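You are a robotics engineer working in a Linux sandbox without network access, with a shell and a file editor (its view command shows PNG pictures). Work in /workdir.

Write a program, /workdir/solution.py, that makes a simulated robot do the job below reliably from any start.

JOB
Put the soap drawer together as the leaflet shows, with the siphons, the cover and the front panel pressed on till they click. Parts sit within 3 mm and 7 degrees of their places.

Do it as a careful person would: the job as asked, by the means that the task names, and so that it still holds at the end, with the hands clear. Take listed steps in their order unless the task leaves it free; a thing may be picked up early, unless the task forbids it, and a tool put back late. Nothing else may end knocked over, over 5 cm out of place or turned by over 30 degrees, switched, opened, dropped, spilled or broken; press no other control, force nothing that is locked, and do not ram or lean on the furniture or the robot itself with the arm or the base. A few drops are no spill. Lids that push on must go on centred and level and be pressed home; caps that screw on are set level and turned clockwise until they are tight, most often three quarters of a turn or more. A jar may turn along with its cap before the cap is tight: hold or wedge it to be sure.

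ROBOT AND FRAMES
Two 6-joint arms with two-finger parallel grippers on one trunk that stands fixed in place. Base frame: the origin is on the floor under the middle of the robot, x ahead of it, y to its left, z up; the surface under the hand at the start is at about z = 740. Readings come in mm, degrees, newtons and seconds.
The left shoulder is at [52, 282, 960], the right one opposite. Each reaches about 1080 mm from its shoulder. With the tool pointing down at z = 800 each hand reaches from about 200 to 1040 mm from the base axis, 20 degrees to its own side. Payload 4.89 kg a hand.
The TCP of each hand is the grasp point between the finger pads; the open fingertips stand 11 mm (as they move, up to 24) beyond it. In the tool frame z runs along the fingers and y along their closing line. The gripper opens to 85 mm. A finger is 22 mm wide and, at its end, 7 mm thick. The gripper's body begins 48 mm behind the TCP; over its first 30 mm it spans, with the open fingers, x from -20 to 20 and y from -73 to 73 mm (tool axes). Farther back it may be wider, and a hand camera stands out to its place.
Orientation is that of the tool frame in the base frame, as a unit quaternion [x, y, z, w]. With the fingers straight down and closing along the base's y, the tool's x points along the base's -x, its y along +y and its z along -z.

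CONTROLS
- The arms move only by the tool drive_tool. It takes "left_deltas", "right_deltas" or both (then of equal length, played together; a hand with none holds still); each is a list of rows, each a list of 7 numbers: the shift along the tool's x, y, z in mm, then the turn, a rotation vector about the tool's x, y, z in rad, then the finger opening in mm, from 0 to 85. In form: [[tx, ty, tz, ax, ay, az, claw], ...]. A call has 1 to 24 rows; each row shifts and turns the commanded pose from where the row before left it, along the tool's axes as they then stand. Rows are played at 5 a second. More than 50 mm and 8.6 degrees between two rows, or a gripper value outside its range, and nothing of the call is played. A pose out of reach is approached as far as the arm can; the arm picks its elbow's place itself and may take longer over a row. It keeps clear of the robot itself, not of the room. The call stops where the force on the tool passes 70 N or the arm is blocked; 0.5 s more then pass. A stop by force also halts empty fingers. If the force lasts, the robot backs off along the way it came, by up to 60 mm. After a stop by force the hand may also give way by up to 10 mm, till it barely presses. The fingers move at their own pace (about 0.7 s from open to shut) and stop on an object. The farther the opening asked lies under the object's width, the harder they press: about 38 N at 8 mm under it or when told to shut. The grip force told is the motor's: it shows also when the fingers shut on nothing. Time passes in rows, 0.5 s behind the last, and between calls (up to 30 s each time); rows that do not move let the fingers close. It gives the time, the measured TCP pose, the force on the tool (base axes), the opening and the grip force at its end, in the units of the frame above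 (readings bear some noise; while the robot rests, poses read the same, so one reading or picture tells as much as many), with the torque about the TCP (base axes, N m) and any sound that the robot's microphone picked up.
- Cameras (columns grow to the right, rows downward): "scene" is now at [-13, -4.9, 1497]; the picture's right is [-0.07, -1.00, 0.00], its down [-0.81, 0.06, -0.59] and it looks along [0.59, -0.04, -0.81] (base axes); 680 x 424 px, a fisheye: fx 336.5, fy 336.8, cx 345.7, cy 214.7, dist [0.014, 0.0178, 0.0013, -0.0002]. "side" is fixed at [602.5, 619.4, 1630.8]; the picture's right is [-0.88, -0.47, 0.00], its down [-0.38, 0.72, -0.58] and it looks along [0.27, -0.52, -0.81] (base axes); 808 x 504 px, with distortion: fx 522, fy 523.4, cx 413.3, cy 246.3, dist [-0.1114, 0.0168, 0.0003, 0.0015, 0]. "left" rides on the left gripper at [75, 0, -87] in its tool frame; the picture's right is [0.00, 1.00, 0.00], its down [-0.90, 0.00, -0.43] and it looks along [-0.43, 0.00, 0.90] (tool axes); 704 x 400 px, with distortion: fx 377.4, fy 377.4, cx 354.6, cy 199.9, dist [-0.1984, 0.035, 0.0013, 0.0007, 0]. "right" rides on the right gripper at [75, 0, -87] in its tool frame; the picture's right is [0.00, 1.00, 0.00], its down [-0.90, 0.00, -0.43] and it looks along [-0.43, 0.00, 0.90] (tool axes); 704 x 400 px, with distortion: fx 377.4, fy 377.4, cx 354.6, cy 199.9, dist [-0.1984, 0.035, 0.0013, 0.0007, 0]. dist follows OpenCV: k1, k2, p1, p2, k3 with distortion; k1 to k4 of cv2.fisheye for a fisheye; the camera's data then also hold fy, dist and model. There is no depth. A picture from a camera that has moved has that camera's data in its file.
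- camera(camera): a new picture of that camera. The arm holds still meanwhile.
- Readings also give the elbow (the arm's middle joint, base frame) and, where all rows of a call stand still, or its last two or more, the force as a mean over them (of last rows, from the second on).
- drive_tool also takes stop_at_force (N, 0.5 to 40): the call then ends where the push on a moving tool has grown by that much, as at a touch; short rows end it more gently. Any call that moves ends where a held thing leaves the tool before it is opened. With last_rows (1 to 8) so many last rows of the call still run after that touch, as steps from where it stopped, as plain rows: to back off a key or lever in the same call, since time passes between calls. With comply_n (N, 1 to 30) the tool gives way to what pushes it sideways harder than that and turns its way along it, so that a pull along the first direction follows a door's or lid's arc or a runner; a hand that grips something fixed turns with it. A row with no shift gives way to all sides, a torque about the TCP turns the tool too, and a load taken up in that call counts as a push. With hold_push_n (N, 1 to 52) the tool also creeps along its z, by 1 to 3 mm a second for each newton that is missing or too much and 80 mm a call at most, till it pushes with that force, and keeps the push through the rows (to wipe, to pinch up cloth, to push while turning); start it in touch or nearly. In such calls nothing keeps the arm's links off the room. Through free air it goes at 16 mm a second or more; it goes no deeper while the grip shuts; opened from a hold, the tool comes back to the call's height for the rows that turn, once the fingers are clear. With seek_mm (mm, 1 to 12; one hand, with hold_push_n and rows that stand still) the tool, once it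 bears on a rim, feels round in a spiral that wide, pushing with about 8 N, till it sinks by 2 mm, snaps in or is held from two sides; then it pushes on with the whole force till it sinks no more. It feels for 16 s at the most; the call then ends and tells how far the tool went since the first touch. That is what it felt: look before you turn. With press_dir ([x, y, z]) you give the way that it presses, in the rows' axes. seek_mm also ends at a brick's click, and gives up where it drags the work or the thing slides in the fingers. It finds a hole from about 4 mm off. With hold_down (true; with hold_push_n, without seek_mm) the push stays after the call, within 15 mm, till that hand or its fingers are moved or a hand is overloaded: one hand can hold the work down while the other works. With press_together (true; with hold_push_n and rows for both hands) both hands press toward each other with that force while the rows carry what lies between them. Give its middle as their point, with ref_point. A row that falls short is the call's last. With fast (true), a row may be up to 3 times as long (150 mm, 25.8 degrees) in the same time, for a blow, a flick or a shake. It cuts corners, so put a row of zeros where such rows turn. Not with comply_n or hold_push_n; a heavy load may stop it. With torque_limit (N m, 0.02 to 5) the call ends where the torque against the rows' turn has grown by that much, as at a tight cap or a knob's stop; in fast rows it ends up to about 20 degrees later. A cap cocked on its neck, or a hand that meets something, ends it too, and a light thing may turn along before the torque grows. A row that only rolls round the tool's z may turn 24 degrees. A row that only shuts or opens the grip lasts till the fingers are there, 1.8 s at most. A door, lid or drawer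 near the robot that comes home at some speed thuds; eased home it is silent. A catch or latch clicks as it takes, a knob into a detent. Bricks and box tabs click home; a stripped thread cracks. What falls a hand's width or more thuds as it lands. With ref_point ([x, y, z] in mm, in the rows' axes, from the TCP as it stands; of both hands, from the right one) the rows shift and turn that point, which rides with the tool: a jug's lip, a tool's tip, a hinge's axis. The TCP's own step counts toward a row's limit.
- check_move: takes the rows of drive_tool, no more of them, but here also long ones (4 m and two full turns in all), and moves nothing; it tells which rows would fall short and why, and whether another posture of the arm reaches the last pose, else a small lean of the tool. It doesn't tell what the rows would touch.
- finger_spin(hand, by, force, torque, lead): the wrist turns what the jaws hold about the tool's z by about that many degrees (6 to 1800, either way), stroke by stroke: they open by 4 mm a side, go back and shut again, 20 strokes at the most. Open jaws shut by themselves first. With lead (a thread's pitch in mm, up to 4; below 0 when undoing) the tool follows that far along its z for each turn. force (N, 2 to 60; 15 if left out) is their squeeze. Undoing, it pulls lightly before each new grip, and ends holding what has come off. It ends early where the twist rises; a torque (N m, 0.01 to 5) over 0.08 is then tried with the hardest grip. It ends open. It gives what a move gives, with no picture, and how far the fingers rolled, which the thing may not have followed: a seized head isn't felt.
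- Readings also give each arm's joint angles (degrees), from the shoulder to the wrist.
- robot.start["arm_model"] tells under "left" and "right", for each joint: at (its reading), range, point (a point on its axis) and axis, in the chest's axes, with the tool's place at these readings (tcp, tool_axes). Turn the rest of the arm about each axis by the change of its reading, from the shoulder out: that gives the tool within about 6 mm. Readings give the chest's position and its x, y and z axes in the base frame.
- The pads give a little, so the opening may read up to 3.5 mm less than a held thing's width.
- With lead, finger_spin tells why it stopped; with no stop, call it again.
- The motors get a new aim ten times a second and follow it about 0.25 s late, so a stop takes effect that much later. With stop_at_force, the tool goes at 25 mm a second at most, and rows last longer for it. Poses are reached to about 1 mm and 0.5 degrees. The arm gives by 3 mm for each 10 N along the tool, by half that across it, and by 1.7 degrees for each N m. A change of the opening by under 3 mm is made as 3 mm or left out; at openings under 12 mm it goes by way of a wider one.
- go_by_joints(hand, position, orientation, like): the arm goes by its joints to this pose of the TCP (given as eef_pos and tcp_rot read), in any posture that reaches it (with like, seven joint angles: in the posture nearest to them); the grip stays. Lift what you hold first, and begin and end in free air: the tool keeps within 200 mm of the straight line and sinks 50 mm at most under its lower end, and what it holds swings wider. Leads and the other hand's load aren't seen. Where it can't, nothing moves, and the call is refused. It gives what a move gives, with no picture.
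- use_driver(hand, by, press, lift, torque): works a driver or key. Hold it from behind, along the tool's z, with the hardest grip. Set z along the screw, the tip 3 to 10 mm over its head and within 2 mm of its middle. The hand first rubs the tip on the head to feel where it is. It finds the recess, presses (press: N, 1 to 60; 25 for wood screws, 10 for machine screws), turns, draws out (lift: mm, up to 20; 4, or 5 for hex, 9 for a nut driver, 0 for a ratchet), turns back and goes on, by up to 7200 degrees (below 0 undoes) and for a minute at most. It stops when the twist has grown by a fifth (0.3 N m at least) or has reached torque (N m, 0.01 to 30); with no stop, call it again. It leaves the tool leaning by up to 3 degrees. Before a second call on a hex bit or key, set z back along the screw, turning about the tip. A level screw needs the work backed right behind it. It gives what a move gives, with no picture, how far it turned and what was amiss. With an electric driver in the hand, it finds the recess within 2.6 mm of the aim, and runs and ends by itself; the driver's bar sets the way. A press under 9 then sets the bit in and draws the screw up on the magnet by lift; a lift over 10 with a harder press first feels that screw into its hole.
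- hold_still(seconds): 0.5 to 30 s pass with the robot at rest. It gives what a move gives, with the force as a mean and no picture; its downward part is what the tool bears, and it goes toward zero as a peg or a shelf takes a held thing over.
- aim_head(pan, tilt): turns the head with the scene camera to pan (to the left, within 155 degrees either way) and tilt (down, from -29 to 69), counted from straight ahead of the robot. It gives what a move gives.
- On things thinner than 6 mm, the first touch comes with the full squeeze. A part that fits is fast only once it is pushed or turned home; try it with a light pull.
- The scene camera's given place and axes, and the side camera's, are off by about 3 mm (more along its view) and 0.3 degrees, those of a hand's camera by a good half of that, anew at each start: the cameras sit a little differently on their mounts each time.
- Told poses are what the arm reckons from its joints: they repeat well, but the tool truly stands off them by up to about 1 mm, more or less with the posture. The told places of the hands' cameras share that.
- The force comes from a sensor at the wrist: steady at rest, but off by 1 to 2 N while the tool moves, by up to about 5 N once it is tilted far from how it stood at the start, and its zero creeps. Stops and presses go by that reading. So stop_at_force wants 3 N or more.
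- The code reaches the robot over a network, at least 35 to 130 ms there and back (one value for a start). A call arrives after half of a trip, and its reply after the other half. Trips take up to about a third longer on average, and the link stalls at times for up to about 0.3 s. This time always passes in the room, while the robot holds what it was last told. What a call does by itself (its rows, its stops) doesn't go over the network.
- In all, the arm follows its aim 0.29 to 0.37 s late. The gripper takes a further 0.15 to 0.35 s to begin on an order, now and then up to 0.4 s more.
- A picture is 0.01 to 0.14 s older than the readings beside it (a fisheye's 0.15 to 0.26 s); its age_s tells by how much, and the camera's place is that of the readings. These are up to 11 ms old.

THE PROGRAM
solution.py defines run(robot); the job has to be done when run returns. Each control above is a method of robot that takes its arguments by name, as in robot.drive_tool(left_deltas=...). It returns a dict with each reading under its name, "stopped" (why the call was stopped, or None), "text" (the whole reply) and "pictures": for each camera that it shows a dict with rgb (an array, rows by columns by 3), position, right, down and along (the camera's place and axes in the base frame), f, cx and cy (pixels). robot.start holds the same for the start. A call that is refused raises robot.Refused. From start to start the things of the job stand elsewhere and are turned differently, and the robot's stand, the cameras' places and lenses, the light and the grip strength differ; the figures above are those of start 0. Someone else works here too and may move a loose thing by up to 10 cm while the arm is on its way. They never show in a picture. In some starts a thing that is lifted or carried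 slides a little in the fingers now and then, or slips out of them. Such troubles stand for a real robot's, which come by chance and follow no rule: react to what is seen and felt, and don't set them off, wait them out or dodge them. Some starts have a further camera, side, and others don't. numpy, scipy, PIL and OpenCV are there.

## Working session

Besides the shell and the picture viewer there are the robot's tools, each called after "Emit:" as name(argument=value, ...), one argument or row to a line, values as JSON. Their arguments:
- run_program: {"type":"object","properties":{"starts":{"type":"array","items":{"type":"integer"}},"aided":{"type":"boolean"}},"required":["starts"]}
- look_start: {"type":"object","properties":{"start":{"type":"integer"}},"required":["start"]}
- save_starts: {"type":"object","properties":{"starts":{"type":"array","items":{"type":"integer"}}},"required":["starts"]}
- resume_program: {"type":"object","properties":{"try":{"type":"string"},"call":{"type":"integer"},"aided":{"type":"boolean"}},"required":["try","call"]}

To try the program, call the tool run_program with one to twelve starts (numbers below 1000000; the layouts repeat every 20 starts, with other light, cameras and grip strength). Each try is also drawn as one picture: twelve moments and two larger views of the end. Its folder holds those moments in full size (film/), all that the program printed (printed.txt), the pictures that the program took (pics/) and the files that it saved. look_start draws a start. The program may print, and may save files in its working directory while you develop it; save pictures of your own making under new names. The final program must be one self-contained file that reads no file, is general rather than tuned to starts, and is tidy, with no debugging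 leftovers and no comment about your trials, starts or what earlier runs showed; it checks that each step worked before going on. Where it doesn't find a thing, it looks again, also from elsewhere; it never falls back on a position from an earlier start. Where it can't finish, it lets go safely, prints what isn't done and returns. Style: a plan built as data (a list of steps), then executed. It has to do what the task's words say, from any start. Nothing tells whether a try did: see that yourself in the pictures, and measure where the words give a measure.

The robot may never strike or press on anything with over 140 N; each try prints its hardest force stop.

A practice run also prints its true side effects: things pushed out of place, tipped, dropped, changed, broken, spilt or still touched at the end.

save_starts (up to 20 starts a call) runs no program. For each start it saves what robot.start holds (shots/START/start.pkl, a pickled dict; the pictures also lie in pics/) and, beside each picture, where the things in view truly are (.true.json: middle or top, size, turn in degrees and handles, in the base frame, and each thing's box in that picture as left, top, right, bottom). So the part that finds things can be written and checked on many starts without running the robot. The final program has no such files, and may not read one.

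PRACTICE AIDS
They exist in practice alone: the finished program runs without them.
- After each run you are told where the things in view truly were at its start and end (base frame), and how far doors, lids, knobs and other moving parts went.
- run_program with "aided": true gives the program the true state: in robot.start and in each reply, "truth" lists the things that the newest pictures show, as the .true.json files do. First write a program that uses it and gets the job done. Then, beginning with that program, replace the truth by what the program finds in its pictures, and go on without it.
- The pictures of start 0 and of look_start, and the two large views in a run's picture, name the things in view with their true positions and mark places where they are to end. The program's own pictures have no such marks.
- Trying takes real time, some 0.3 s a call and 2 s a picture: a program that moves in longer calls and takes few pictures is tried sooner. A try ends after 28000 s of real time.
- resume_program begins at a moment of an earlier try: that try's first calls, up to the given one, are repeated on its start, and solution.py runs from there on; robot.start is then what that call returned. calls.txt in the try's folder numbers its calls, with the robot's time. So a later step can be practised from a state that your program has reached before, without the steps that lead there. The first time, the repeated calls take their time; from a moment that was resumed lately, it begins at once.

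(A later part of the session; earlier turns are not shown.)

```bash
cd /workdir/dev && ls -la . src src_v1 && wc -l src/*.py && cat src/00* src/10* src/20*
```

```text
.:
total 1508
drwxr-xr-x 4 agent agent  4096 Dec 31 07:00 .
drwxr-xr-x 8 agent agent  4096 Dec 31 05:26 ..
-rw-r--r-- 1 agent agent  2106 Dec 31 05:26 base0.py
-rw-r--r-- 1 agent agent   359 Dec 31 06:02 build.py
-rw-r--r-- 1 agent agent  2437 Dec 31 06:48 cal.py
-rw-r--r-- 1 agent agent  2195 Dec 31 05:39 dbg.py
-rw-r--r-- 1 agent agent  3104 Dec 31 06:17 devlog.py
-rw-r--r-- 1 agent agent   442 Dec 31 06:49 df.py
-rw-r--r-- 1 agent agent  1237 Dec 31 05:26 e1.py
-rw-r--r-- 1 agent agent  2479 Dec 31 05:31 e2.py
-rw-r--r-- 1 agent agent   498 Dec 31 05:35 e3.py
-rw-r--r-- 1 agent agent   889 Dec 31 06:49 e4.py
-rw-r--r-- 1 agent agent   186 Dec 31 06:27 ed.py
-rw-r--r-- 1 agent agent  1128 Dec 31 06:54 geo5.py
-rw-r--r-- 1 agent agent  2727 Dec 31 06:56 geo6.py
-rw-r--r-- 1 agent agent  1035 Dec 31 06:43 he.py
-rw-r--r-- 1 agent agent  1071 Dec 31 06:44 he2.py
-rw-r--r-- 1 agent agent   800 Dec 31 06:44 he3.py
-rw-r--r-- 1 agent agent   587 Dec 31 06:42 ih.py
-rw-r--r-- 1 agent agent   608 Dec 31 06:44 ins.py
-rwxr-xr-x 1 agent agent   360 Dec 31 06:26 lg.sh
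-rw-r--r-- 1 agent agent  1298 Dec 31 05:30 meas.py
-rw-r--r-- 1 agent agent   682 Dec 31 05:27 mont.py
-rw-r--r-- 1 agent agent  1643 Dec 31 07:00 sf.py
drwxr-xr-x 2 agent agent  4096 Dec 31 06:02 src
drwxr-xr-x 2 agent agent  4096 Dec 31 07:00 src_v1
-rw-r--r-- 1 agent agent   707 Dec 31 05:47 t_cam.py
-rw-r--r-- 1 agent agent  1410 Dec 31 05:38 t_col.py
-rw-r--r-- 1 agent agent  2194 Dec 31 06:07 t_find.py
-rw-r--r-- 1 agent agent  1374 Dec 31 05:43 t_fing.py
-rw-r--r-- 1 agent agent  2404 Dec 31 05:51 t_fing2.py
-rw-r--r-- 1 agent agent  1464 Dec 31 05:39 t_geo.py
-rw-r--r-- 1 agent agent  1833 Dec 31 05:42 t_geo2.py
-rw-r--r-- 1 agent agent  1516 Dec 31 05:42 t_geo3.py
-rw-r--r-- 1 agent agent   467 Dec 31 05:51 t_geo4.py
-rw-r--r-- 1 agent agent  1732 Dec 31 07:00 t_held.py
-rw-r--r-- 1 agent agent  1665 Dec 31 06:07 t_plan.py
-rw-r--r-- 1 agent agent 67609 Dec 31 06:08 world0.pkl
-rw-r--r-- 1 agent agent 67609 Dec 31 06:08 world1.pkl
-rw-r--r-- 1 agent agent 67609 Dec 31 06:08 world10.pkl
-rw-r--r-- 1 agent agent 67609 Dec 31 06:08 world11.pkl
-rw-r--r-- 1 agent agent 67609 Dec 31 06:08 world12.pkl
-rw-r--r-- 1 agent agent 67609 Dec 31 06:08 world13.pkl
-rw-r--r-- 1 agent agent 67609 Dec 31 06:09 world14.pkl
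-rw-r--r-- 1 agent agent 67609 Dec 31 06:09 world15.pkl
-rw-r--r-- 1 agent agent 67609 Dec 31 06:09 world16.pkl
-rw-r--r-- 1 agent agent 67609 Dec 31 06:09 world17.pkl
-rw-r--r-- 1 agent agent 67609 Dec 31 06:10 world18.pkl
-rw-r--r-- 1 agent agent 67609 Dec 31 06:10 world19.pkl
-rw-r--r-- 1 agent agent 67609 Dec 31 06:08 world2.pkl
-rw-r--r-- 1 agent agent 67609 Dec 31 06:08 world3.pkl
-rw-r--r-- 1 agent agent 67609 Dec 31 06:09 world4.pkl
-rw-r--r-- 1 agent agent 67609 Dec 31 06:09 world5.pkl
-rw-r--r-- 1 agent agent 67609 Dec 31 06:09 world6.pkl
-rw-r--r-- 1 agent agent 67609 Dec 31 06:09 world7.pkl
-rw-r--r-- 1 agent agent 67609 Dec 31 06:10 world8.pkl
-rw-r--r-- 1 agent agent 67609 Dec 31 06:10 world9.pkl

src:
total 88
drwxr-xr-x 2 agent agent  4096 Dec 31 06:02 .
drwxr-xr-x 4 agent agent  4096 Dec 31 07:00 ..
-rw-r--r-- 1 agent agent  6668 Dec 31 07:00 10_geometry.py
-rw-r--r-- 1 agent agent 10022 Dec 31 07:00 20_models.py
-rw-r--r-- 1 agent agent 10452 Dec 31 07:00 30_view.py
-rw-r--r-- 1 agent agent  6359 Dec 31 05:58 40_search.py
-rw-r--r-- 1 agent agent  5083 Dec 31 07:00 50_reach.py
-rw-r--r-- 1 agent agent  5074 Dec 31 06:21 60_arms.py
-rw-r--r-- 1 agent agent  9519 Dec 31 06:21 70_planner.py
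-rw-r--r-- 1 agent agent 11171 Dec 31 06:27 80_job.py

src_v1:
total 84
drwxr-xr-x 2 agent agent  4096 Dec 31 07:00 .
drwxr-xr-x 4 agent agent  4096 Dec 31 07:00 ..
-rw-r--r-- 1 agent agent  6217 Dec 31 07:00 10_geometry.py
-rw-r--r-- 1 agent agent  6720 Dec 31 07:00 20_models.py
-rw-r--r-- 1 agent agent  9234 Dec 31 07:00 30_view.py
-rw-r--r-- 1 agent agent  6359 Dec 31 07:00 40_search.py
-rw-r--r-- 1 agent agent  6131 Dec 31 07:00 50_reach.py
-rw-r--r-- 1 agent agent  5074 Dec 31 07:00 60_arms.py
-rw-r--r-- 1 agent agent  9519 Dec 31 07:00 70_planner.py
-rw-r--r-- 1 agent agent 11171 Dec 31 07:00 80_job.py
  166 src/10_geometry.py
  195 src/20_models.py
  195 src/30_view.py
  121 src/40_search.py
   93 src/50_reach.py
  123 src/60_arms.py
  179 src/70_planner.py
  259 src/80_job.py
 1331 total
import functools
import itertools
from dataclasses import dataclass, field, replace

import cv2
import numpy as np
from scipy import ndimage
from scipy.spatial.transform import Rotation

# ----------------------------------------------------------------------------
# Poses (4 x 4 matrices, mm)
# ----------------------------------------------------------------------------

X, Y, Z = np.eye(3)
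TABLE_Z = 740.0


def unit(v):
    return v / np.maximum(np.linalg.norm(v, axis=-1, keepdims=True), 1e-9)


def pose(rotation, position):
    T = np.eye(4)
    T[:3, :3], T[:3, 3] = rotation, position
    return T


def shift(*position):
    return pose(np.eye(3), np.ravel(position))


def turn(axis, degrees):
    return pose(cv2.Rodrigues(unit(np.asarray(axis, float)) * np.radians(degrees))[0], 0)


def twist(d):
    """The pose given by a shift (mm) and a rotation vector (degrees)."""
    return pose(cv2.Rodrigues(np.radians(d[3:]))[0], d[:3])


def untwist(T):
    return np.append(T[:3, 3], np.degrees(rotation_vector(T)))


def inverse(T):
    return pose(T[:3, :3].T, -T[:3, :3].T @ T[:3, 3])


def carry(T, points):
    return np.asarray(points) @ T[:3, :3].T + T[:3, 3]


def placed(frames, balls):
    """Balls (x, y, z, radius) given in a frame, or in each of many frames, in the base frame."""
    result = np.insert(balls[:, :3], 3, 1, -1) @ np.swapaxes(frames, -1, -2)
    result[..., 3] = balls[:, 3]
    return result


def rotation_vector(T):
    return Rotation.from_matrix(T[:3, :3]).as_rotvec()


def angle_between(a, b):
    return float(np.degrees(np.arccos(np.clip(unit(a) @ unit(b), -1, 1))))


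def turn_onto(a, b):
    """The smallest turn that takes direction a to direction b."""
    axis = np.cross(a, b)
    return turn(axis if np.linalg.norm(axis) > 1e-9 else X, angle_between(a, b))


def spread(low, high, step):
    """Middles of equal pieces, about one step long, that fill a range."""
    n = max(1, int(round((high - low) / step)))
    return low + (np.arange(n) + 0.5) * (high - low) / n


def patch(xs, ys, zs):
    return np.array(list(itertools.product(xs, ys, zs)), float)


class Shape:
    """A rigid body made of boxes (x0, x1, y0, y1, z0, z1) and of upright
    cylinders (x, y, radius, z0, z1)."""

    def __init__(self, boxes=(), cylinders=(), step=3.0):
        boxes = np.array(boxes, float).reshape(-1, 3, 2)
        self.low, self.high = boxes[..., 0], boxes[..., 1]
        self.cylinders = np.array(cylinders, float).reshape(-1, 5)
        self.step = step
        edges = np.array([*self._box_edges(), *self._round_edges()])
        point, a, b = edges.transpose(1, 0, 2)
        beside = [self.distance(point + 0.2 * d) for d in (a + b, a - b, b - a)]
        self.edges = edges[np.min(beside, axis=0) > 0.05]
        self.points = self.edges[:, 0]
        self.middle = (self.points.min(0) + self.points.max(0)) / 2
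        self.radius = np.linalg.norm(self.points - self.middle, axis=1).max()

    def _box_edges(self):
        axes = np.eye(3)
        for ends in zip(self.low, self.high):
            for i, s, t in itertools.product(range(3), (0, 1), (0, 1)):
                j, k = (i + 1) % 3, (i + 2) % 3
                for v in spread(ends[0][i], ends[1][i], self.step):
                    point = v * axes[i] + ends[s][j] * axes[j] + ends[t][k] * axes[k]
                    yield point, (2 * s - 1) * axes[j], (2 * t - 1) * axes[k]

    def _round_edges(self):
        for x, y, radius, z0, z1 in self.cylinders:
            for a in spread(0, 2 * np.pi, self.step / radius):
                out = np.array([np.cos(a), np.sin(a), 0])
                yield [x, y, z0] + radius * out, out, -Z
                yield [x, y, z1] + radius * out, out, Z

    def distance(self, points):
        """Signed distance of points from the body."""
        p = points[..., None, :]
        x, y, radius, z0, z1 = self.cylinders.T
        beyond_box = np.maximum(self.low - p, p - self.high)
        beyond_round = np.stack([np.hypot(p[..., 0] - x, p[..., 1] - y) - radius,
                                 np.maximum(z0 - p[..., 2], p[..., 2] - z1)], -1)
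        each = [np.linalg.norm(np.maximum(d, 0), axis=-1) + np.minimum(d.max(-1), 0)
                for d in (beyond_box, beyond_round)]
        return np.concatenate(each, -1).min(-1)

    def cuts(self, starts, ends):
        """Which of the segments pass through the body."""
        p, d = starts[:, None], (ends - starts)[:, None] + 1e-9
        t0, t1 = (self.low - p) / d, (self.high - p) / d
        enter, leave = np.minimum(t0, t1).max(-1), np.maximum(t0, t1).min(-1)
        hit = (np.maximum(enter, 0) < np.minimum(leave, 1)).any(-1)
        x, y, radius, z0, z1 = self.cylinders.T
        px, py, square = p[..., 0] - x, p[..., 1] - y, d[..., 0] ** 2 + d[..., 1] ** 2
        mid = -(px * d[..., 0] + py * d[..., 1]) / square
        half = np.sqrt(np.maximum(mid ** 2 - (px ** 2 + py ** 2 - radius ** 2) / square, 0))
        t0, t1 = (z0 - p[..., 2]) / d[..., 2], (z1 - p[..., 2]) / d[..., 2]
        enter = np.maximum(np.maximum(np.minimum(t0, t1), mid - half), 0)
        leave = np.minimum(np.minimum(np.maximum(t0, t1), mid + half), 1)
        return hit | (enter < leave).any(-1)

    def visible_edges(self, eye, up):
        """Edge points that an eye sees: each with its direction, the way into its
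        visible face, and whether it borders a top face or lies on the outline."""
        point, a, b = self.edges.transpose(1, 0, 2)
        to_eye = unit(eye - point)
        sees_a, sees_b = (a * to_eye).sum(1) > 0, (b * to_eye).sum(1) > 0
        take_a = (sees_a & (~sees_b | (a @ up > b @ up)))[:, None]
        face, inward = np.where(take_a, a, b), -np.where(take_a, b, a)
        rows = [np.column_stack([point, np.cross(a, b), inward, a + b, face @ up > 0.6,
                                 sees_a != sees_b])[sees_a | sees_b]]
        for x, y, radius, z0, z1 in self.cylinders:
            away = np.hypot(eye[0] - x, eye[1] - y)
            for side in (-1, 1) if away > 1.5 * radius else ():
                angle = np.arctan2(eye[1] - y, eye[0] - x) + side * np.arccos(radius / away)
                out = np.array([np.cos(angle), np.sin(angle), 0])
                rows.append([[*([x, y, z] + radius * out), *Z, *-out, *out, 0, 1]
                             for z in spread(z0, z1, self.step)])
        rows = np.vstack(rows)
        rows = rows[~self.cuts(rows[:, :3] + 0.3 * rows[:, 9:12], eye)]
        outside = rows[:, :3] + 0.3 * rows[:, 9:12]
        outline = (rows[:, 13] > 0) & ~self.cuts(outside, 4 * outside - 3 * eye)
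        return rows[:, :3], rows[:, 3:6], rows[:, 6:9], rows[:, 12] > 0, outline


# ----------------------------------------------------------------------------
# The gripper and its grasps
# ----------------------------------------------------------------------------

UPRIGHT = np.eye(4)
HALF_TURNS = np.array([UPRIGHT, turn(Z, 180)])
ALL_ROUND = np.array([turn(Z, a) for a in range(0, 360, 15)])


@dataclass(eq=False)
class Grasp:
    pose: np.ndarray     # the tool in the thing's frame
    width: float
    cost: float
    spare: float = 12.0  # the fingers open this much wider than the thing


def fingertip(gap):
    """How far the fingertips stand beyond the TCP at an opening."""
    return np.sqrt(57.5 ** 2 - (gap / 2 - 5.5) ** 2) - 33


def hand_balls(gap):
    """The gripper and its camera as balls (x, y, z, radius) in the tool frame."""
    y, tip = gap / 2, fingertip(gap)
    knuckle = np.array([0, 55 + 0.085 * gap, -63 - 0.28 * gap, 14])
    joint = np.array([0, y + 24, tip - 51, 12])
    finger = [(x, y + 3.5, tip - z, 4) for x in (-7.5, 0, 7.5) for z in (3.5, 11, 19, 27, 34)]
    finger += [(0, y + 9.5, tip - 17, 7), (0, y + 12, tip - 31, 10), joint, (joint + knuckle) / 2,
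               knuckle, (0, 22, -68, 22)]
    for x in (-11, 11):
        finger += [(x, y + 8, tip - 45, 8), (x, y + 20, tip - 51, 7),
                   (x, y / 2 + 11, tip / 2 - 61, 9)]
    finger = np.array(finger, float)
    return np.vstack([finger, finger * [1, -1, 1, 1],
                      [(0, 0, -68, 21), (0, 0, -108, 42), (50, 0, -105, 14), (80, 0, -97, 25)]])


def either_way(*leans):
    return sorted({sign * lean for lean in leans for sign in (-1, 1)})


SMALL_LEANS = either_way(0, 8, 15, 22, 30, 38, 45)


def pinches(frame, width, floor, bite, leans, cost=0.0):
    """Grasps that close along a frame's y and lean from its z. The fingertips reach bite
    beyond its z axis, and their lowest corner stays at the height floor."""
    return [Grasp(frame
                  @ shift(0, 0, floor + bite * np.cos(np.radians(lean))
                          + 11 * abs(np.sin(np.radians(lean))))
                  @ turn(Y, 180 + lean) @ shift(0, 0, bite - fingertip(width)), width, cost)
            for lean in leans]


@functools.cache
def makeshift_grasps(thing):
    """Pinches from all sides on each span of a thing, for when it lies awkwardly."""
    grasps = []
    for (middle, axis, width), angle, aside, bite in itertools.product(
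            thing.spans, range(0, 360, 15), (-6, 0, 6), (-2, 3, 8)):
        tip = fingertip(width)
        T = shift(middle) @ turn_onto(Y, axis) @ turn(Y, angle) @ shift(aside, 0, bite - tip)
        pads = patch(range(-9, 10, 2), (1 - width / 2, width / 2 - 1), tip - np.arange(1, 20, 2))
        area = 4 * np.all(thing.shape.distance(carry(T, pads)).reshape(10, 2, 10) < 0, axis=1).sum()
        hand = placed(T, hand_balls(width + 2))
        if area >= 20 and np.all(thing.shape.distance(hand[:, :3]) > hand[:, 3] - 0.6):
            grasps += [Grasp(T @ flip, width, 3 + 200 / area + abs(aside) / 6, 7.0)
                       for flip in HALF_TURNS]
    return grasps


# ----------------------------------------------------------------------------
# The things of the job
# ----------------------------------------------------------------------------

TINTS = {"pale": (1, -2, 1), "blue": (-1, 0, 1), "yellow": (0.7, 0.3, -1),
         "wood": (1, -0.7, -0.3), "dark": (0, -1, 0)}


@dataclass(eq=False)
class Seat:
    pose: np.ndarray     # the part's place in the drawer
    entry: float         # the part is clear of the drawer this far above it
    play: tuple          # by how much it may be off in x and y as it enters
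    clicks: bool = True
    glide: float = 0.0   # from this height it finds its way down by itself


@dataclass(eq=False)
class Thing:
    name: str
    colour: str
    shape: Shape
    rests: list           # the ways it can lie, each a pose on a table top at the origin
    twins: np.ndarray = field(default_factory=lambda: UPRIGHT[None])  # its symmetries
    shading: float = 0.0  # weight of light and shade, beside colour, in finding its edges
    marks: tuple = ()     # (points, colour, weight): patches that tell its sides apart
    grasps: tuple = ()
    spans: tuple = ()     # (middle, axis, width): where it has opposite faces
    safe_rests: int = 1   # so many of the first rests are fit to set it down in
    seat: Seat = None


def resting(shape, rotation, height=0.0):
    points = carry(rotation, shape.points)
    return shift(*-carry(rotation, shape.middle)[:2], height - points[:, 2].min()) @ rotation


def make_drawer():
    walls = [(-110, 110, -56, 56, 0, 3.5), (-110, 110, -56, -53.5, 0, 55),
             (-110, 110, 53.5, 56, 0, 55), (-110, 110, -1.25, 1.25, 0, 55),
             (-110, -107.5, -56, 56, 0, 55), (107.5, 110, -56, 56, 0, 55),
             (-11.25, -8.75, 0, 56, 0, 55), (48.75, 51.25, 0, 56, 0, 35)]
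    ribs = [(x, x + 3.5, y, y + 5, 0, 46) for x in (-36, -27.5) for y in (-53.5, -6.25)]
    rail = [(110, 114, -12, 12, 0, 45), (114, 118, -22, 22, 0, 45), (115, 117, -19, 19, 45, 52)]
    shape = Shape(walls + ribs + rail, [(20, 27.4, 6, 0, 35), (79.5, 27.4, 4.5, 0, 35)])
    return Thing("drawer", "pale", shape, [UPRIGHT], shading=1.0,
                 grasps=[grasp for x in (-60, 15, 70) for flip in HALF_TURNS
                         for grasp in pinches(shift(x, 0, 0) @ flip, 2.5, 38, 14, SMALL_LEANS,
                                              abs(x) / 60)])


def make_flap():
    shape = Shape([(-2, 2, -25, 25, 0, 36.2), (-5.8, 5.8, -11.7, 11.7, 36.2, 49.8)], step=1.5)
    rests = [resting(shape, turn(Y, 84)), resting(shape, UPRIGHT, 6), resting(shape, UPRIGHT),
             resting(shape, turn(Y, 180))]
    lying = pinches(inverse(rests[0]) @ shift(24, 0, 0), 24, 1.8, 15, (0, 38, 45), 2.0)
    return Thing("flap", "blue", shape, rests, HALF_TURNS, shading=0.2,
                 grasps=pinches(turn(Z, 90), 12, 33, 12, SMALL_LEANS)
                 + [replace(grasp, pose=grasp.pose @ flip) for grasp in lying for flip in HALF_TURNS],
                 spans=[((0, 0, 43), X, 12), ((0, 0, 43), Y, 24), ((0, 0, 28), Y, 50),
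                        ((0, 0, 10), Y, 50), ((0, 0, 25), Z, 50), ((0, 0, 8), X, 4),
                        ((0, 17, 8), X, 4), ((0, 19, 27), X, 4)],
                 seat=Seat(shift(-30, -27.4, 3.5), 51.5, (3, 1), clicks=False, glide=14))


def make_siphon(colour, radius, post_x):
    shape = Shape(cylinders=[(0, 0, radius, 0, 27), (0, 0, 16, 27, 30), (0, 0, 7, 30, 46)],
                  step=1.5)
    lying = 90 - np.degrees(np.arctan2(16 - radius, 27))
    rests = [resting(shape, turn(Y, a)) for a in (0, lying, 119, 180)]
    return Thing(colour + " siphon", colour, shape, rests, ALL_ROUND,
                 grasps=pinches(UPRIGHT, 14, 31.5, 9, either_way(*SMALL_LEANS, 52, 60, 68, 76, 90))
                 + pinches(turn(Y, 180), 2 * radius, -25, 6, either_way(45, 60, 75, 90), 0.5),
                 spans=[((0, 0, 41), Y, 14), ((0, 0, 28.5), Y, 32), ((0, 0, 8), Y, 2 * radius),
                        ((0, 0, 23), Z, 46)],
                 safe_rests=2, seat=Seat(shift(post_x, 27.4, 7), 48, (1.6, 1.6)))


def make_cover():
    shape = Shape([(-60.5, 60.5, 16, 28.5, 6, 9), (-60.5, 60.5, -28.5, -16, 6, 9),
                   (-60.5, -47, -16, 16, 6, 9), (47, 60.5, -16, 16, 6, 9),
                   (-16, 16, -16, 16, 6, 9), (-7, 7, -15, 15, 9, 23),
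                   (-56, 56, 22.5, 25, 0, 6), (-56, 56, -25, -22.5, 0, 6)], step=2)
    return Thing("cover", "pale", shape, [UPRIGHT, resting(shape, turn(Y, 180))], HALF_TURNS,
                 shading=0.3,
                 grasps=pinches(turn(Z, 90), 14, 10.5, 10, SMALL_LEANS)
                 + pinches(UPRIGHT, 30, 10.5, 10, SMALL_LEANS, 1.0),
                 spans=[((0, 0, 17), X, 14), ((0, 0, 17), Y, 30), ((0, 0, 7.5), Y, 57),
                        ((45, 0, 7.5), Y, 57), ((54, 0, 7.5), Z, 3), ((25, 22, 4.5), Z, 9)],
                 seat=Seat(shift(49.4, 27.4, 49.3), 6, (1.6, 1.6)))


def make_panel():
    shape = Shape([(-11.8, 11.8, -75, 75, 0, 72)], step=2.5)
    rests = [resting(shape, r) for r in (UPRIGHT, turn(X, 90), turn(X, -90), turn(Y, -90),
                                         turn(Y, 90), turn(X, 180))]
    grasps, wide_leans = [], either_way(0, 20, 35, 45, 55)
    for flip in turn(Z, 90) @ HALF_TURNS:
        grasps += pinches(shift(0, -14, 0) @ flip, 23.6, 57.5, 9, either_way(0, 8, 15, 22, 30))
        grasps += pinches(flip, 23.6, 40, 16, wide_leans)
        for flat, along in itertools.product(rests[3:5], (-30, 0, 30)):
            grasps += pinches(inverse(flat) @ flip @ shift(along, 0, 0), 72, 3, 8, wide_leans,
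                              abs(along) / 100)
    across = range(-44, 45, 4)
    marks = [(patch([12.2], across, (15, 20, 25)), "dark", 1.0),
             (patch([12.2], across, (42, 65)), "dark", -0.6),
             (patch([-12.2], (-44, -36, -28, 28, 36, 44), (20, 52)), "dark", -0.4)]
    spans = [((0, y, z), X, 23.6) for y in (-62, -30, 30, 62) for z in (12, 60)]
    return Thing("front panel", "pale", shape, rests, shading=1.0, marks=marks, grasps=grasps,
                 spans=spans + [((0, y, 36), Z, 72) for y in (-60, -30, 30, 60)], safe_rests=5,
                 seat=Seat(shift(122.9, 0, 0), 57, (1, 3)))


DRAWER, FLAP, COVER, PANEL = make_drawer(), make_flap(), make_cover(), make_panel()
BLUE_SIPHON, YELLOW_SIPHON = make_siphon("blue", 10.2, 20), make_siphon("yellow", 8.8, 79.5)
BLOCK = Thing("slotted block", "wood",
              Shape([(-30, -3, -35, 35, 0, 18), (3, 30, -35, 35, 0, 18), (-3, 3, -35, 35, 0, 6)]),
              [UPRIGHT], HALF_TURNS)
LEAFLET = Thing("leaflet", "pale", Shape([(-210, 210, -148, 148, -3, 0)], step=8),
                [shift(0, 0, 133) @ turn(X, 63)], shading=1.0)
OPEN_PADS = Thing("finger pads", "dark", Shape([(-9.6, 9.6, 42, 45.1, -28, 9.3),
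                                                (-9.6, 9.6, -45.1, -42, -28, 9.3)], step=1), [])
THINGS = (LEAFLET, DRAWER, PANEL, COVER, BLOCK, FLAP, BLUE_SIPHON, YELLOW_SIPHON)cat: 'src/00*': No such file or directory
```

```bash
cd /workdir/dev && cat src/30* src/40*
```

```text
# ----------------------------------------------------------------------------
# Pictures, and fitting the models to them
# ----------------------------------------------------------------------------

def sample(image, pixels, outside=None):
    """An image's values at an array of (column, row) places."""
    flat = pixels.reshape(-1, 2).astype(np.float32)
    grid = np.resize(flat, (len(flat) // 1000 + 1, 1000, 2))
    border = cv2.BORDER_REPLICATE if outside is None else cv2.BORDER_CONSTANT
    values = cv2.remap(image, grid, None, cv2.INTER_LINEAR, borderMode=border,
                       borderValue=outside or 0)
    channels = image.shape[2:]
    return values.reshape(-1, *channels)[:len(flat)].reshape(pixels.shape[:-1] + channels)


def told_camera(picture):
    u, _, v = np.linalg.svd([picture["right"], picture["down"], picture["along"]])
    return pose((u @ v).T, picture["position"])


class View:
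    """One picture: its camera, its colour classes and what the robot hides in it."""

    def __init__(self, picture, camera=None, robot_balls=(), table_hue=None):
        camera = told_camera(picture) if camera is None else camera
        self.eye, self.axes = camera[:3, 3], camera[:3, :3].T
        self.focal = np.array([picture["f"], picture.get("fy", picture["f"])])
        self.centre = np.array([picture["cx"], picture["cy"]]) - 0.5
        self.lens = np.append(picture.get("dist", []), np.zeros(5))[:5]
        self.fisheye = picture.get("model") == "fisheye"
        self.rgb = np.asarray(picture["rgb"], np.float32)
        self._classify(table_hue)
        self._draw_robot(np.reshape(robot_balls, (-1, 4)))

    def project(self, points):
        q = (points - self.eye) @ self.axes.T
        xy = q[..., :2] / np.maximum(q[..., 2:], 1.0)
        square = (xy ** 2).sum(-1, keepdims=True) + 1e-12
        if self.fisheye:
            angle = np.arctan(np.sqrt(square))
            xy = xy / np.sqrt(square) * angle * np.polyval([*self.lens[3::-1], 1], angle ** 2)
        else:
            k1, k2, p1, p2, k3 = self.lens
            square, skew = np.minimum(square, 3.0), np.array([p2, p1])
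            xy = (xy * (np.polyval([k3, k2, k1, 1], square) + 2 * (xy @ skew)[..., None])
                  + square * skew)
        return xy * self.focal + self.centre

    def _classify(self, table_hue):
        """Soft masks of the colours, each judged against the table's own hue."""
        logs = np.log(cv2.GaussianBlur(self.rgb, (0, 0), 0.8) + 8)
        level = logs.mean(-1)
        hue = logs - level[..., None]
        if table_hue is None:
            pixels = self.project(patch(range(450, 950, 10), range(-400, 400, 10), [TABLE_Z]))
            lit = sample(level, pixels, 0) > np.percentile(level, 25)
            table_hue = np.median(sample(hue, pixels[lit]), axis=0)
        self.table_hue = table_hue
        hue -= table_hue
        self.table = np.abs(hue).max(-1) < 0.035
        self.level = level - np.median(level[self.table] if self.table.any() else level)
        r, g, b = hue.transpose(2, 0, 1)
        classes = {
            "pale": ((r + b) / 2 - g + 0.05 * self.level - 0.025) / 0.06
                    - np.maximum(np.abs(r - b) - 0.18, 0) * 12,
            "blue": (b - r - 0.25) / 0.25,
            "yellow": (g - b - 0.2) / 0.2,
            "wood": np.minimum((r - b - 0.1) / 0.12, (0.4 - g + b) / 0.1),
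            "dark": (0.05 - self.level) / 0.3,
        }
        self.classes = {name: np.clip(value, 0, 1) for name, value in classes.items()}

    def _draw_robot(self, balls):
        self.free_range = np.full(self.level.shape, 1e4, np.float32)
        depth = (balls[:, :3] - self.eye) @ self.axes[2]
        reach = np.linalg.norm(balls[:, :3] - self.eye, axis=1)
        shown = (depth > 0.45 * reach) & (reach > 1.5 * balls[:, 3])
        ring = np.linspace(0, 2 * np.pi, 12, endpoint=False)[:, None]
        for i in sorted(np.flatnonzero(shown), key=lambda i: balls[i, 3] - reach[i]):
            ray = unit(balls[i, :3] - self.eye)
            u = unit(np.cross(ray, self.axes[1]))
            rim = balls[i, :3] + balls[i, 3] * (np.cos(ring) * u + np.sin(ring) * np.cross(ray, u))
            cv2.fillConvexPoly(self.free_range, np.rint(self.project(rim)).astype(np.int32),
                               float(reach[i] - balls[i, 3]))
        self.free_range = cv2.erode(self.free_range, np.ones((5, 5), np.uint8))

    def sees(self, points, covers=()):
        """Which points lie in the picture, behind neither the robot nor a cover (shape, pose)."""
        seen = (sample(self.free_range, self.project(points), 0)
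                > np.linalg.norm(points - self.eye, axis=-1))
        for shape, T in covers:
            seen &= ~shape.cuts(carry(inverse(T), points), carry(inverse(T), self.eye))
        return seen


def edge_profiles(thing, T, frame, view, covers, offsets):
    """Across each visible edge point of a thing: how much each pixel offset looks like
    that edge, and how far the point moves with each of the six motions in the frame and
    with the swelling that blur gives to an outline."""
    to_thing = inverse(T)
    point, along, inward, top, outline = thing.shape.visible_edges(carry(to_thing, view.eye),
                                                                  to_thing[:3, 2])
    used = view.sees(carry(T, point), covers) & (outline | (top & (thing.shading > 0)))
    point, top, outline = carry(T, point[used]), top[used, None], outline[used, None]
    pixel = view.project(point)

    def moved(by):
        return view.project(point + by) - pixel

    tangent = unit(moved(0.1 * along[used] @ T[:3, :3].T))
    normal = tangent[:, ::-1] * [1, -1]
    normal *= -np.sign((normal * moved(0.1 * inward[used] @ T[:3, :3].T)).sum(1, keepdims=True))
    axes = frame[:3, :3].T
    motions = [*axes, *(np.radians(np.cross(axis, point - frame[:3, 3])) for axis in axes)]
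    slopes = np.column_stack([*(10 * (moved(0.1 * m) * normal).sum(1) for m in motions),
                              np.ones(len(point))])

    line = pixel[:, None] + offsets[:, None] * normal[:, None]
    colour = np.mean([sample(view.rgb, line + side * tangent[:, None])
                      for side in (-2, -1, 0, 1, 2)], axis=0)
    fall = -ndimage.gaussian_filter1d(colour, 1.3, axis=1, order=1, mode="nearest")
    fall *= 40 / (colour.mean((1, 2), keepdims=True) + 30)
    lighter = fall.mean(-1)
    shading = np.where(top, lighter, 0.5 * np.abs(lighter))
    tinted = outline * (fall @ TINTS[thing.colour])
    return np.maximum(thing.shading * shading + tinted, 0), slopes


@dataclass
class Fit:
    pose: np.ndarray
    support: float = 0.0  # share of the visible edge points that the pictures bear out


def fit(thing, guess, views, frame, doubt, covers=(), reaches=(14, 6, 4, 4)):
    """Fit a thing's edges to pictures. doubt gives the standard errors of the guess:
    three shifts (mm) and three turns (degrees) in the frame."""
    doubt, d = np.append(doubt, 0.4), np.zeros(7)
    in_frame = inverse(frame) @ guess
    for reach in reaches:
        offsets = np.arange(-reach, reach + 0.1, 0.5)
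        found = [edge_profiles(thing, frame @ twist(d[:6]) @ in_frame, frame @ shift(d[:3]), view,
                               covers, offsets) for view in views]
        response, slopes = (np.vstack(each) for each in zip(*found))
        if len(response) < 12:
            return Fit(guess)
        strength = response / (response + 0.6)
        step = np.zeros(7)
        if reach > 8:
            tries = np.random.default_rng(0).normal(size=(4000, 7)) * doubt
            tries *= np.linspace(0, 1, len(tries))[:, None] ** 0.3
            blurred = ndimage.gaussian_filter1d(ndimage.maximum_filter1d(strength, 3), 3.0)
            index = np.clip(np.rint((tries @ slopes.T + reach) * 2), 0, len(offsets) - 1)
            score = blurred[np.arange(len(slopes)), index.astype(int)].mean(1)
            step = tries[np.argmax(score - 0.002 * ((tries / doubt) ** 2).sum(1))]
        before, here, after = response[:, :-2], response[:, 1:-1], response[:, 2:]
        peak = (here > before) & (here >= after) & (here > 0.15)
        place = offsets[1:-1] + peak * 0.25 * (after - before) / np.maximum(
            2 * here - before - after, 1e-6)
        strength = strength[:, 1:-1] * peak
        for width in np.geomspace(min(reach / 3, 2.5), 0.8, 6):
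            near = np.exp(-0.5 * ((place - (slopes @ step)[:, None]) / width) ** 2)
            weight = strength ** 2 * near
            weight /= weight.sum(1, keepdims=True) + 0.08
            weight /= width ** 2 * max(1.0, len(slopes) / 150)
            matrix = slopes.T @ (slopes * weight.sum(1, keepdims=True)) + np.diag(doubt ** -2)
            step = np.linalg.solve(matrix, slopes.T @ (weight * place).sum(1) - d / doubt ** 2)
        d += step
    agrees = np.abs(place - (slopes @ step)[:, None]) < 1.3
    support = np.minimum((strength * agrees).max(1) / 0.4, 1).sum() / max(len(slopes), 20)
    return Fit(frame @ twist(d[:6]) @ in_frame, float(support))


def fit_resting(thing, guess, views, covers, point=None):
    """Fit a thing that keeps the height and tilt of a guess. The result is truest at a given
    point of the thing, which is put where its line of sight meets that height."""
    point = thing.shape.middle if point is None else point
    before, tilt = carry(guess, point), 0.6 if thing.shape.radius < 50 else 0.2
    result = fit(thing, guess, views, shift(carry(guess, thing.shape.middle)),
                 (4, 4, 1, tilt, tilt, min(7, 500 / thing.shape.radius)), covers)
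    after = carry(result.pose, point)
    sight = after - np.mean([view.eye for view in views], axis=0)
    after += sight * (before - after)[2] / sight[2]
    yaw = untwist(result.pose @ inverse(guess))[5]
    return Fit(shift(after) @ turn(Z, yaw) @ shift(-before) @ guess, result.support)


def fit_held(thing, guess, view, pads):
    """Fit a thing between the finger pads, where it may have sunk or swung under its weight."""
    frame = pads @ turn(Y, np.degrees(np.arctan2(-pads[2, 0], -pads[2, 2])))
    lever = abs(carry(inverse(frame) @ guess, thing.shape.middle)[0])
    slid = fit(thing, guess, [view], frame, (0.1, 0.5, 3, 0.3, 0.1 + lever / 8, 0.5),
               reaches=(20, 10, 4, 4))
    knocked = fit(thing, guess, [view], frame, (3, 0.5, 4, 0.3, 8, 0.5), reaches=(40, 20, 10, 4, 4))
    return knocked if knocked.support > slid.support + 0.1 else slid
# ----------------------------------------------------------------------------
# Finding a thing anywhere on the table
# ----------------------------------------------------------------------------

CELL = 4.0
GRID = np.stack(np.meshgrid(np.arange(400, 1250, CELL), np.arange(-620, 620, CELL), [TABLE_Z],
                            indexing="ij"), -1)[:, :, 0]


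def probes(thing, rest):
    """Points that show the colour of a resting thing, and points beside it that do not."""
    if thing is LEAFLET:
        across, up = range(-200, 201, 20), (-125, -70, -15)
        return (carry(rest, patch(across, (*up, 120), [0])),
                np.vstack([carry(rest, patch((-230, -224, -218, 218, 224, 230), up, [0])),
                           patch(across, [-76], [0])]))
    top = carry(rest, thing.shape.points)[:, 2].max()
    span = np.arange(-thing.shape.radius // CELL - 4, thing.shape.radius // CELL + 5) * CELL
    inner, outer = [], []
    for share in (0.35, 0.6, 0.87):
        layer = patch(span, span, [share * top])
        inside = thing.shape.distance(carry(inverse(rest), layer)).reshape(len(span), -1) < 2
        if thing is DRAWER:
            inside = ndimage.binary_fill_holes(inside)
        away = ndimage.distance_transform_edt(~inside).ravel()
        inner.append(layer[away == 0])
        outer.append(layer[(away > 1.2) & (away < 4)])
    return np.vstack(inner), np.vstack(outer)


def marks_seen(thing, T, views, covers):
    """How well the light and dark patches of a thing agree with a pose: from -1 to 1."""
    total = 0.0
    for points, colour, weight in thing.marks:
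        points = carry(T, points)
        values = np.concatenate([
            sample(view.classes[colour], view.project(points))[
                view.sees(points, [*covers, (thing.shape, T)])] for view in views])
        total += weight * (values - 0.3 * (weight > 0)).sum() / max(len(values), len(points))
    return total


class Finder:
    """Searches a set of views. What has been found hides its share of each picture."""

    def __init__(self, views):
        self.views = views
        self.found = {}
        green = np.any([sample(np.float32(view.table), view.project(GRID), 0) > 0.5
                        for view in views], axis=0)
        patches, _ = ndimage.label(ndimage.binary_opening(green, iterations=5))
        largest = patches == np.bincount(patches[patches > 0], minlength=1).argmax()
        self.table = cv2.fillConvexPoly(np.zeros(green.shape, np.uint8),
                                        cv2.convexHull(cv2.findNonZero(np.uint8(largest))), 1)

    def align_on(self, thing, T):
        """Shift the cameras a little, so that all of them show a thing in the same place."""
        for view in self.views:
            alone = fit(thing, T, [view], T, (3, 3, 1, 0.01, 0.01, 0.3))
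            if alone.support > 0.6:
                view.eye = view.eye + T[:3, 3] - alone.pose[:3, 3]

    def _occupancy(self, colour, height):
        """How surely each cell at a height shows a colour in all views that see it."""
        cells = GRID + height * Z
        least, count = np.ones(cells.shape[:2], np.float32), 0
        for view in self.views:
            pixels = view.project(cells)
            seen = sample(view.free_range, pixels, 0) > 5e3
            for thing, T in self.found.items():
                outline = cv2.convexHull(np.int32(view.project(carry(T, thing.shape.points))))
                area = cv2.fillConvexPoly(np.zeros(view.level.shape, np.uint8), outline, 1)
                within = seen & (sample(cv2.dilate(area, None, iterations=2), pixels) > 0)
                seen[within] = thing.colour != colour and view.sees(cells[within], [(thing.shape, T)])
            least = np.minimum(least, np.where(seen, sample(view.classes[colour], pixels), 1))
            count = count + seen
        return least * np.array([0.2, 0.75, 1], np.float32)[np.minimum(count, 2)]

    def _guesses(self, thing):
        """For each rest, the places and headings on the table where its probes score best."""
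        layers = {}
        for rest in thing.rests:
            inner, outer = probes(thing, rest)
            points = np.vstack([inner, outer]) / CELL
            weights = np.repeat([1 / len(inner), -0.8 / len(outer)], [len(inner), len(outer)])
            half = int(np.hypot(*points.T[:2]).max()) + 2
            row, column, level = np.rint(points + [half, half, 0]).astype(int).T
            kernels = np.zeros((level.max() + 1, 2 * half + 1, 2 * half + 1), np.float32)
            np.add.at(kernels, (level, row, column), weights)
            for k in set(level) - set(layers):
                layers[k] = self._occupancy(thing.colour, k * CELL)
            yaws, scores = spread(0, 360, min(10, 800 / thing.shape.radius)), []
            for yaw in yaws:
                spin = cv2.getRotationMatrix2D((half, half), yaw, 1)
                scores.append(sum(
                    cv2.filter2D(layers[k], -1, cv2.warpAffine(kernels[k], spin, kernels[k].shape),
                                 borderType=cv2.BORDER_CONSTANT) for k in set(level)))
            score, best_yaw = np.max(scores, 0) * self.table, yaws[np.argmax(scores, 0)]
            for _ in range(3):
                at = np.unravel_index(score.argmax(), score.shape)
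                yield score[at], shift(GRID[at]) @ turn(Z, best_yaw[at]), rest
                score[np.linalg.norm(GRID - GRID[at], axis=-1) < thing.shape.radius] = -1

    def find(self, thing):
        """The likeliest fit of a thing."""
        covers = [(other.shape, T) for other, T in self.found.items()]
        guesses = list(self._guesses(thing))
        least = max(guess[0] for guess in guesses) - 0.25
        best, best_merit = None, -np.inf
        for yaws in ((0, 180), (-40, -20, 20, 40, 160, 200)):
            for (score, stand, rest), yaw in itertools.product(guesses, yaws):
                if score < least:
                    continue
                result = fit_resting(thing, stand @ turn(Z, yaw) @ rest, self.views, covers)
                merit = (0.5 * score + result.support
                         + 0.5 * marks_seen(thing, result.pose, self.views, covers))
                if merit > best_merit:
                    best, best_merit = result, merit
            if best.support > 0.7:
                break
        return best
```

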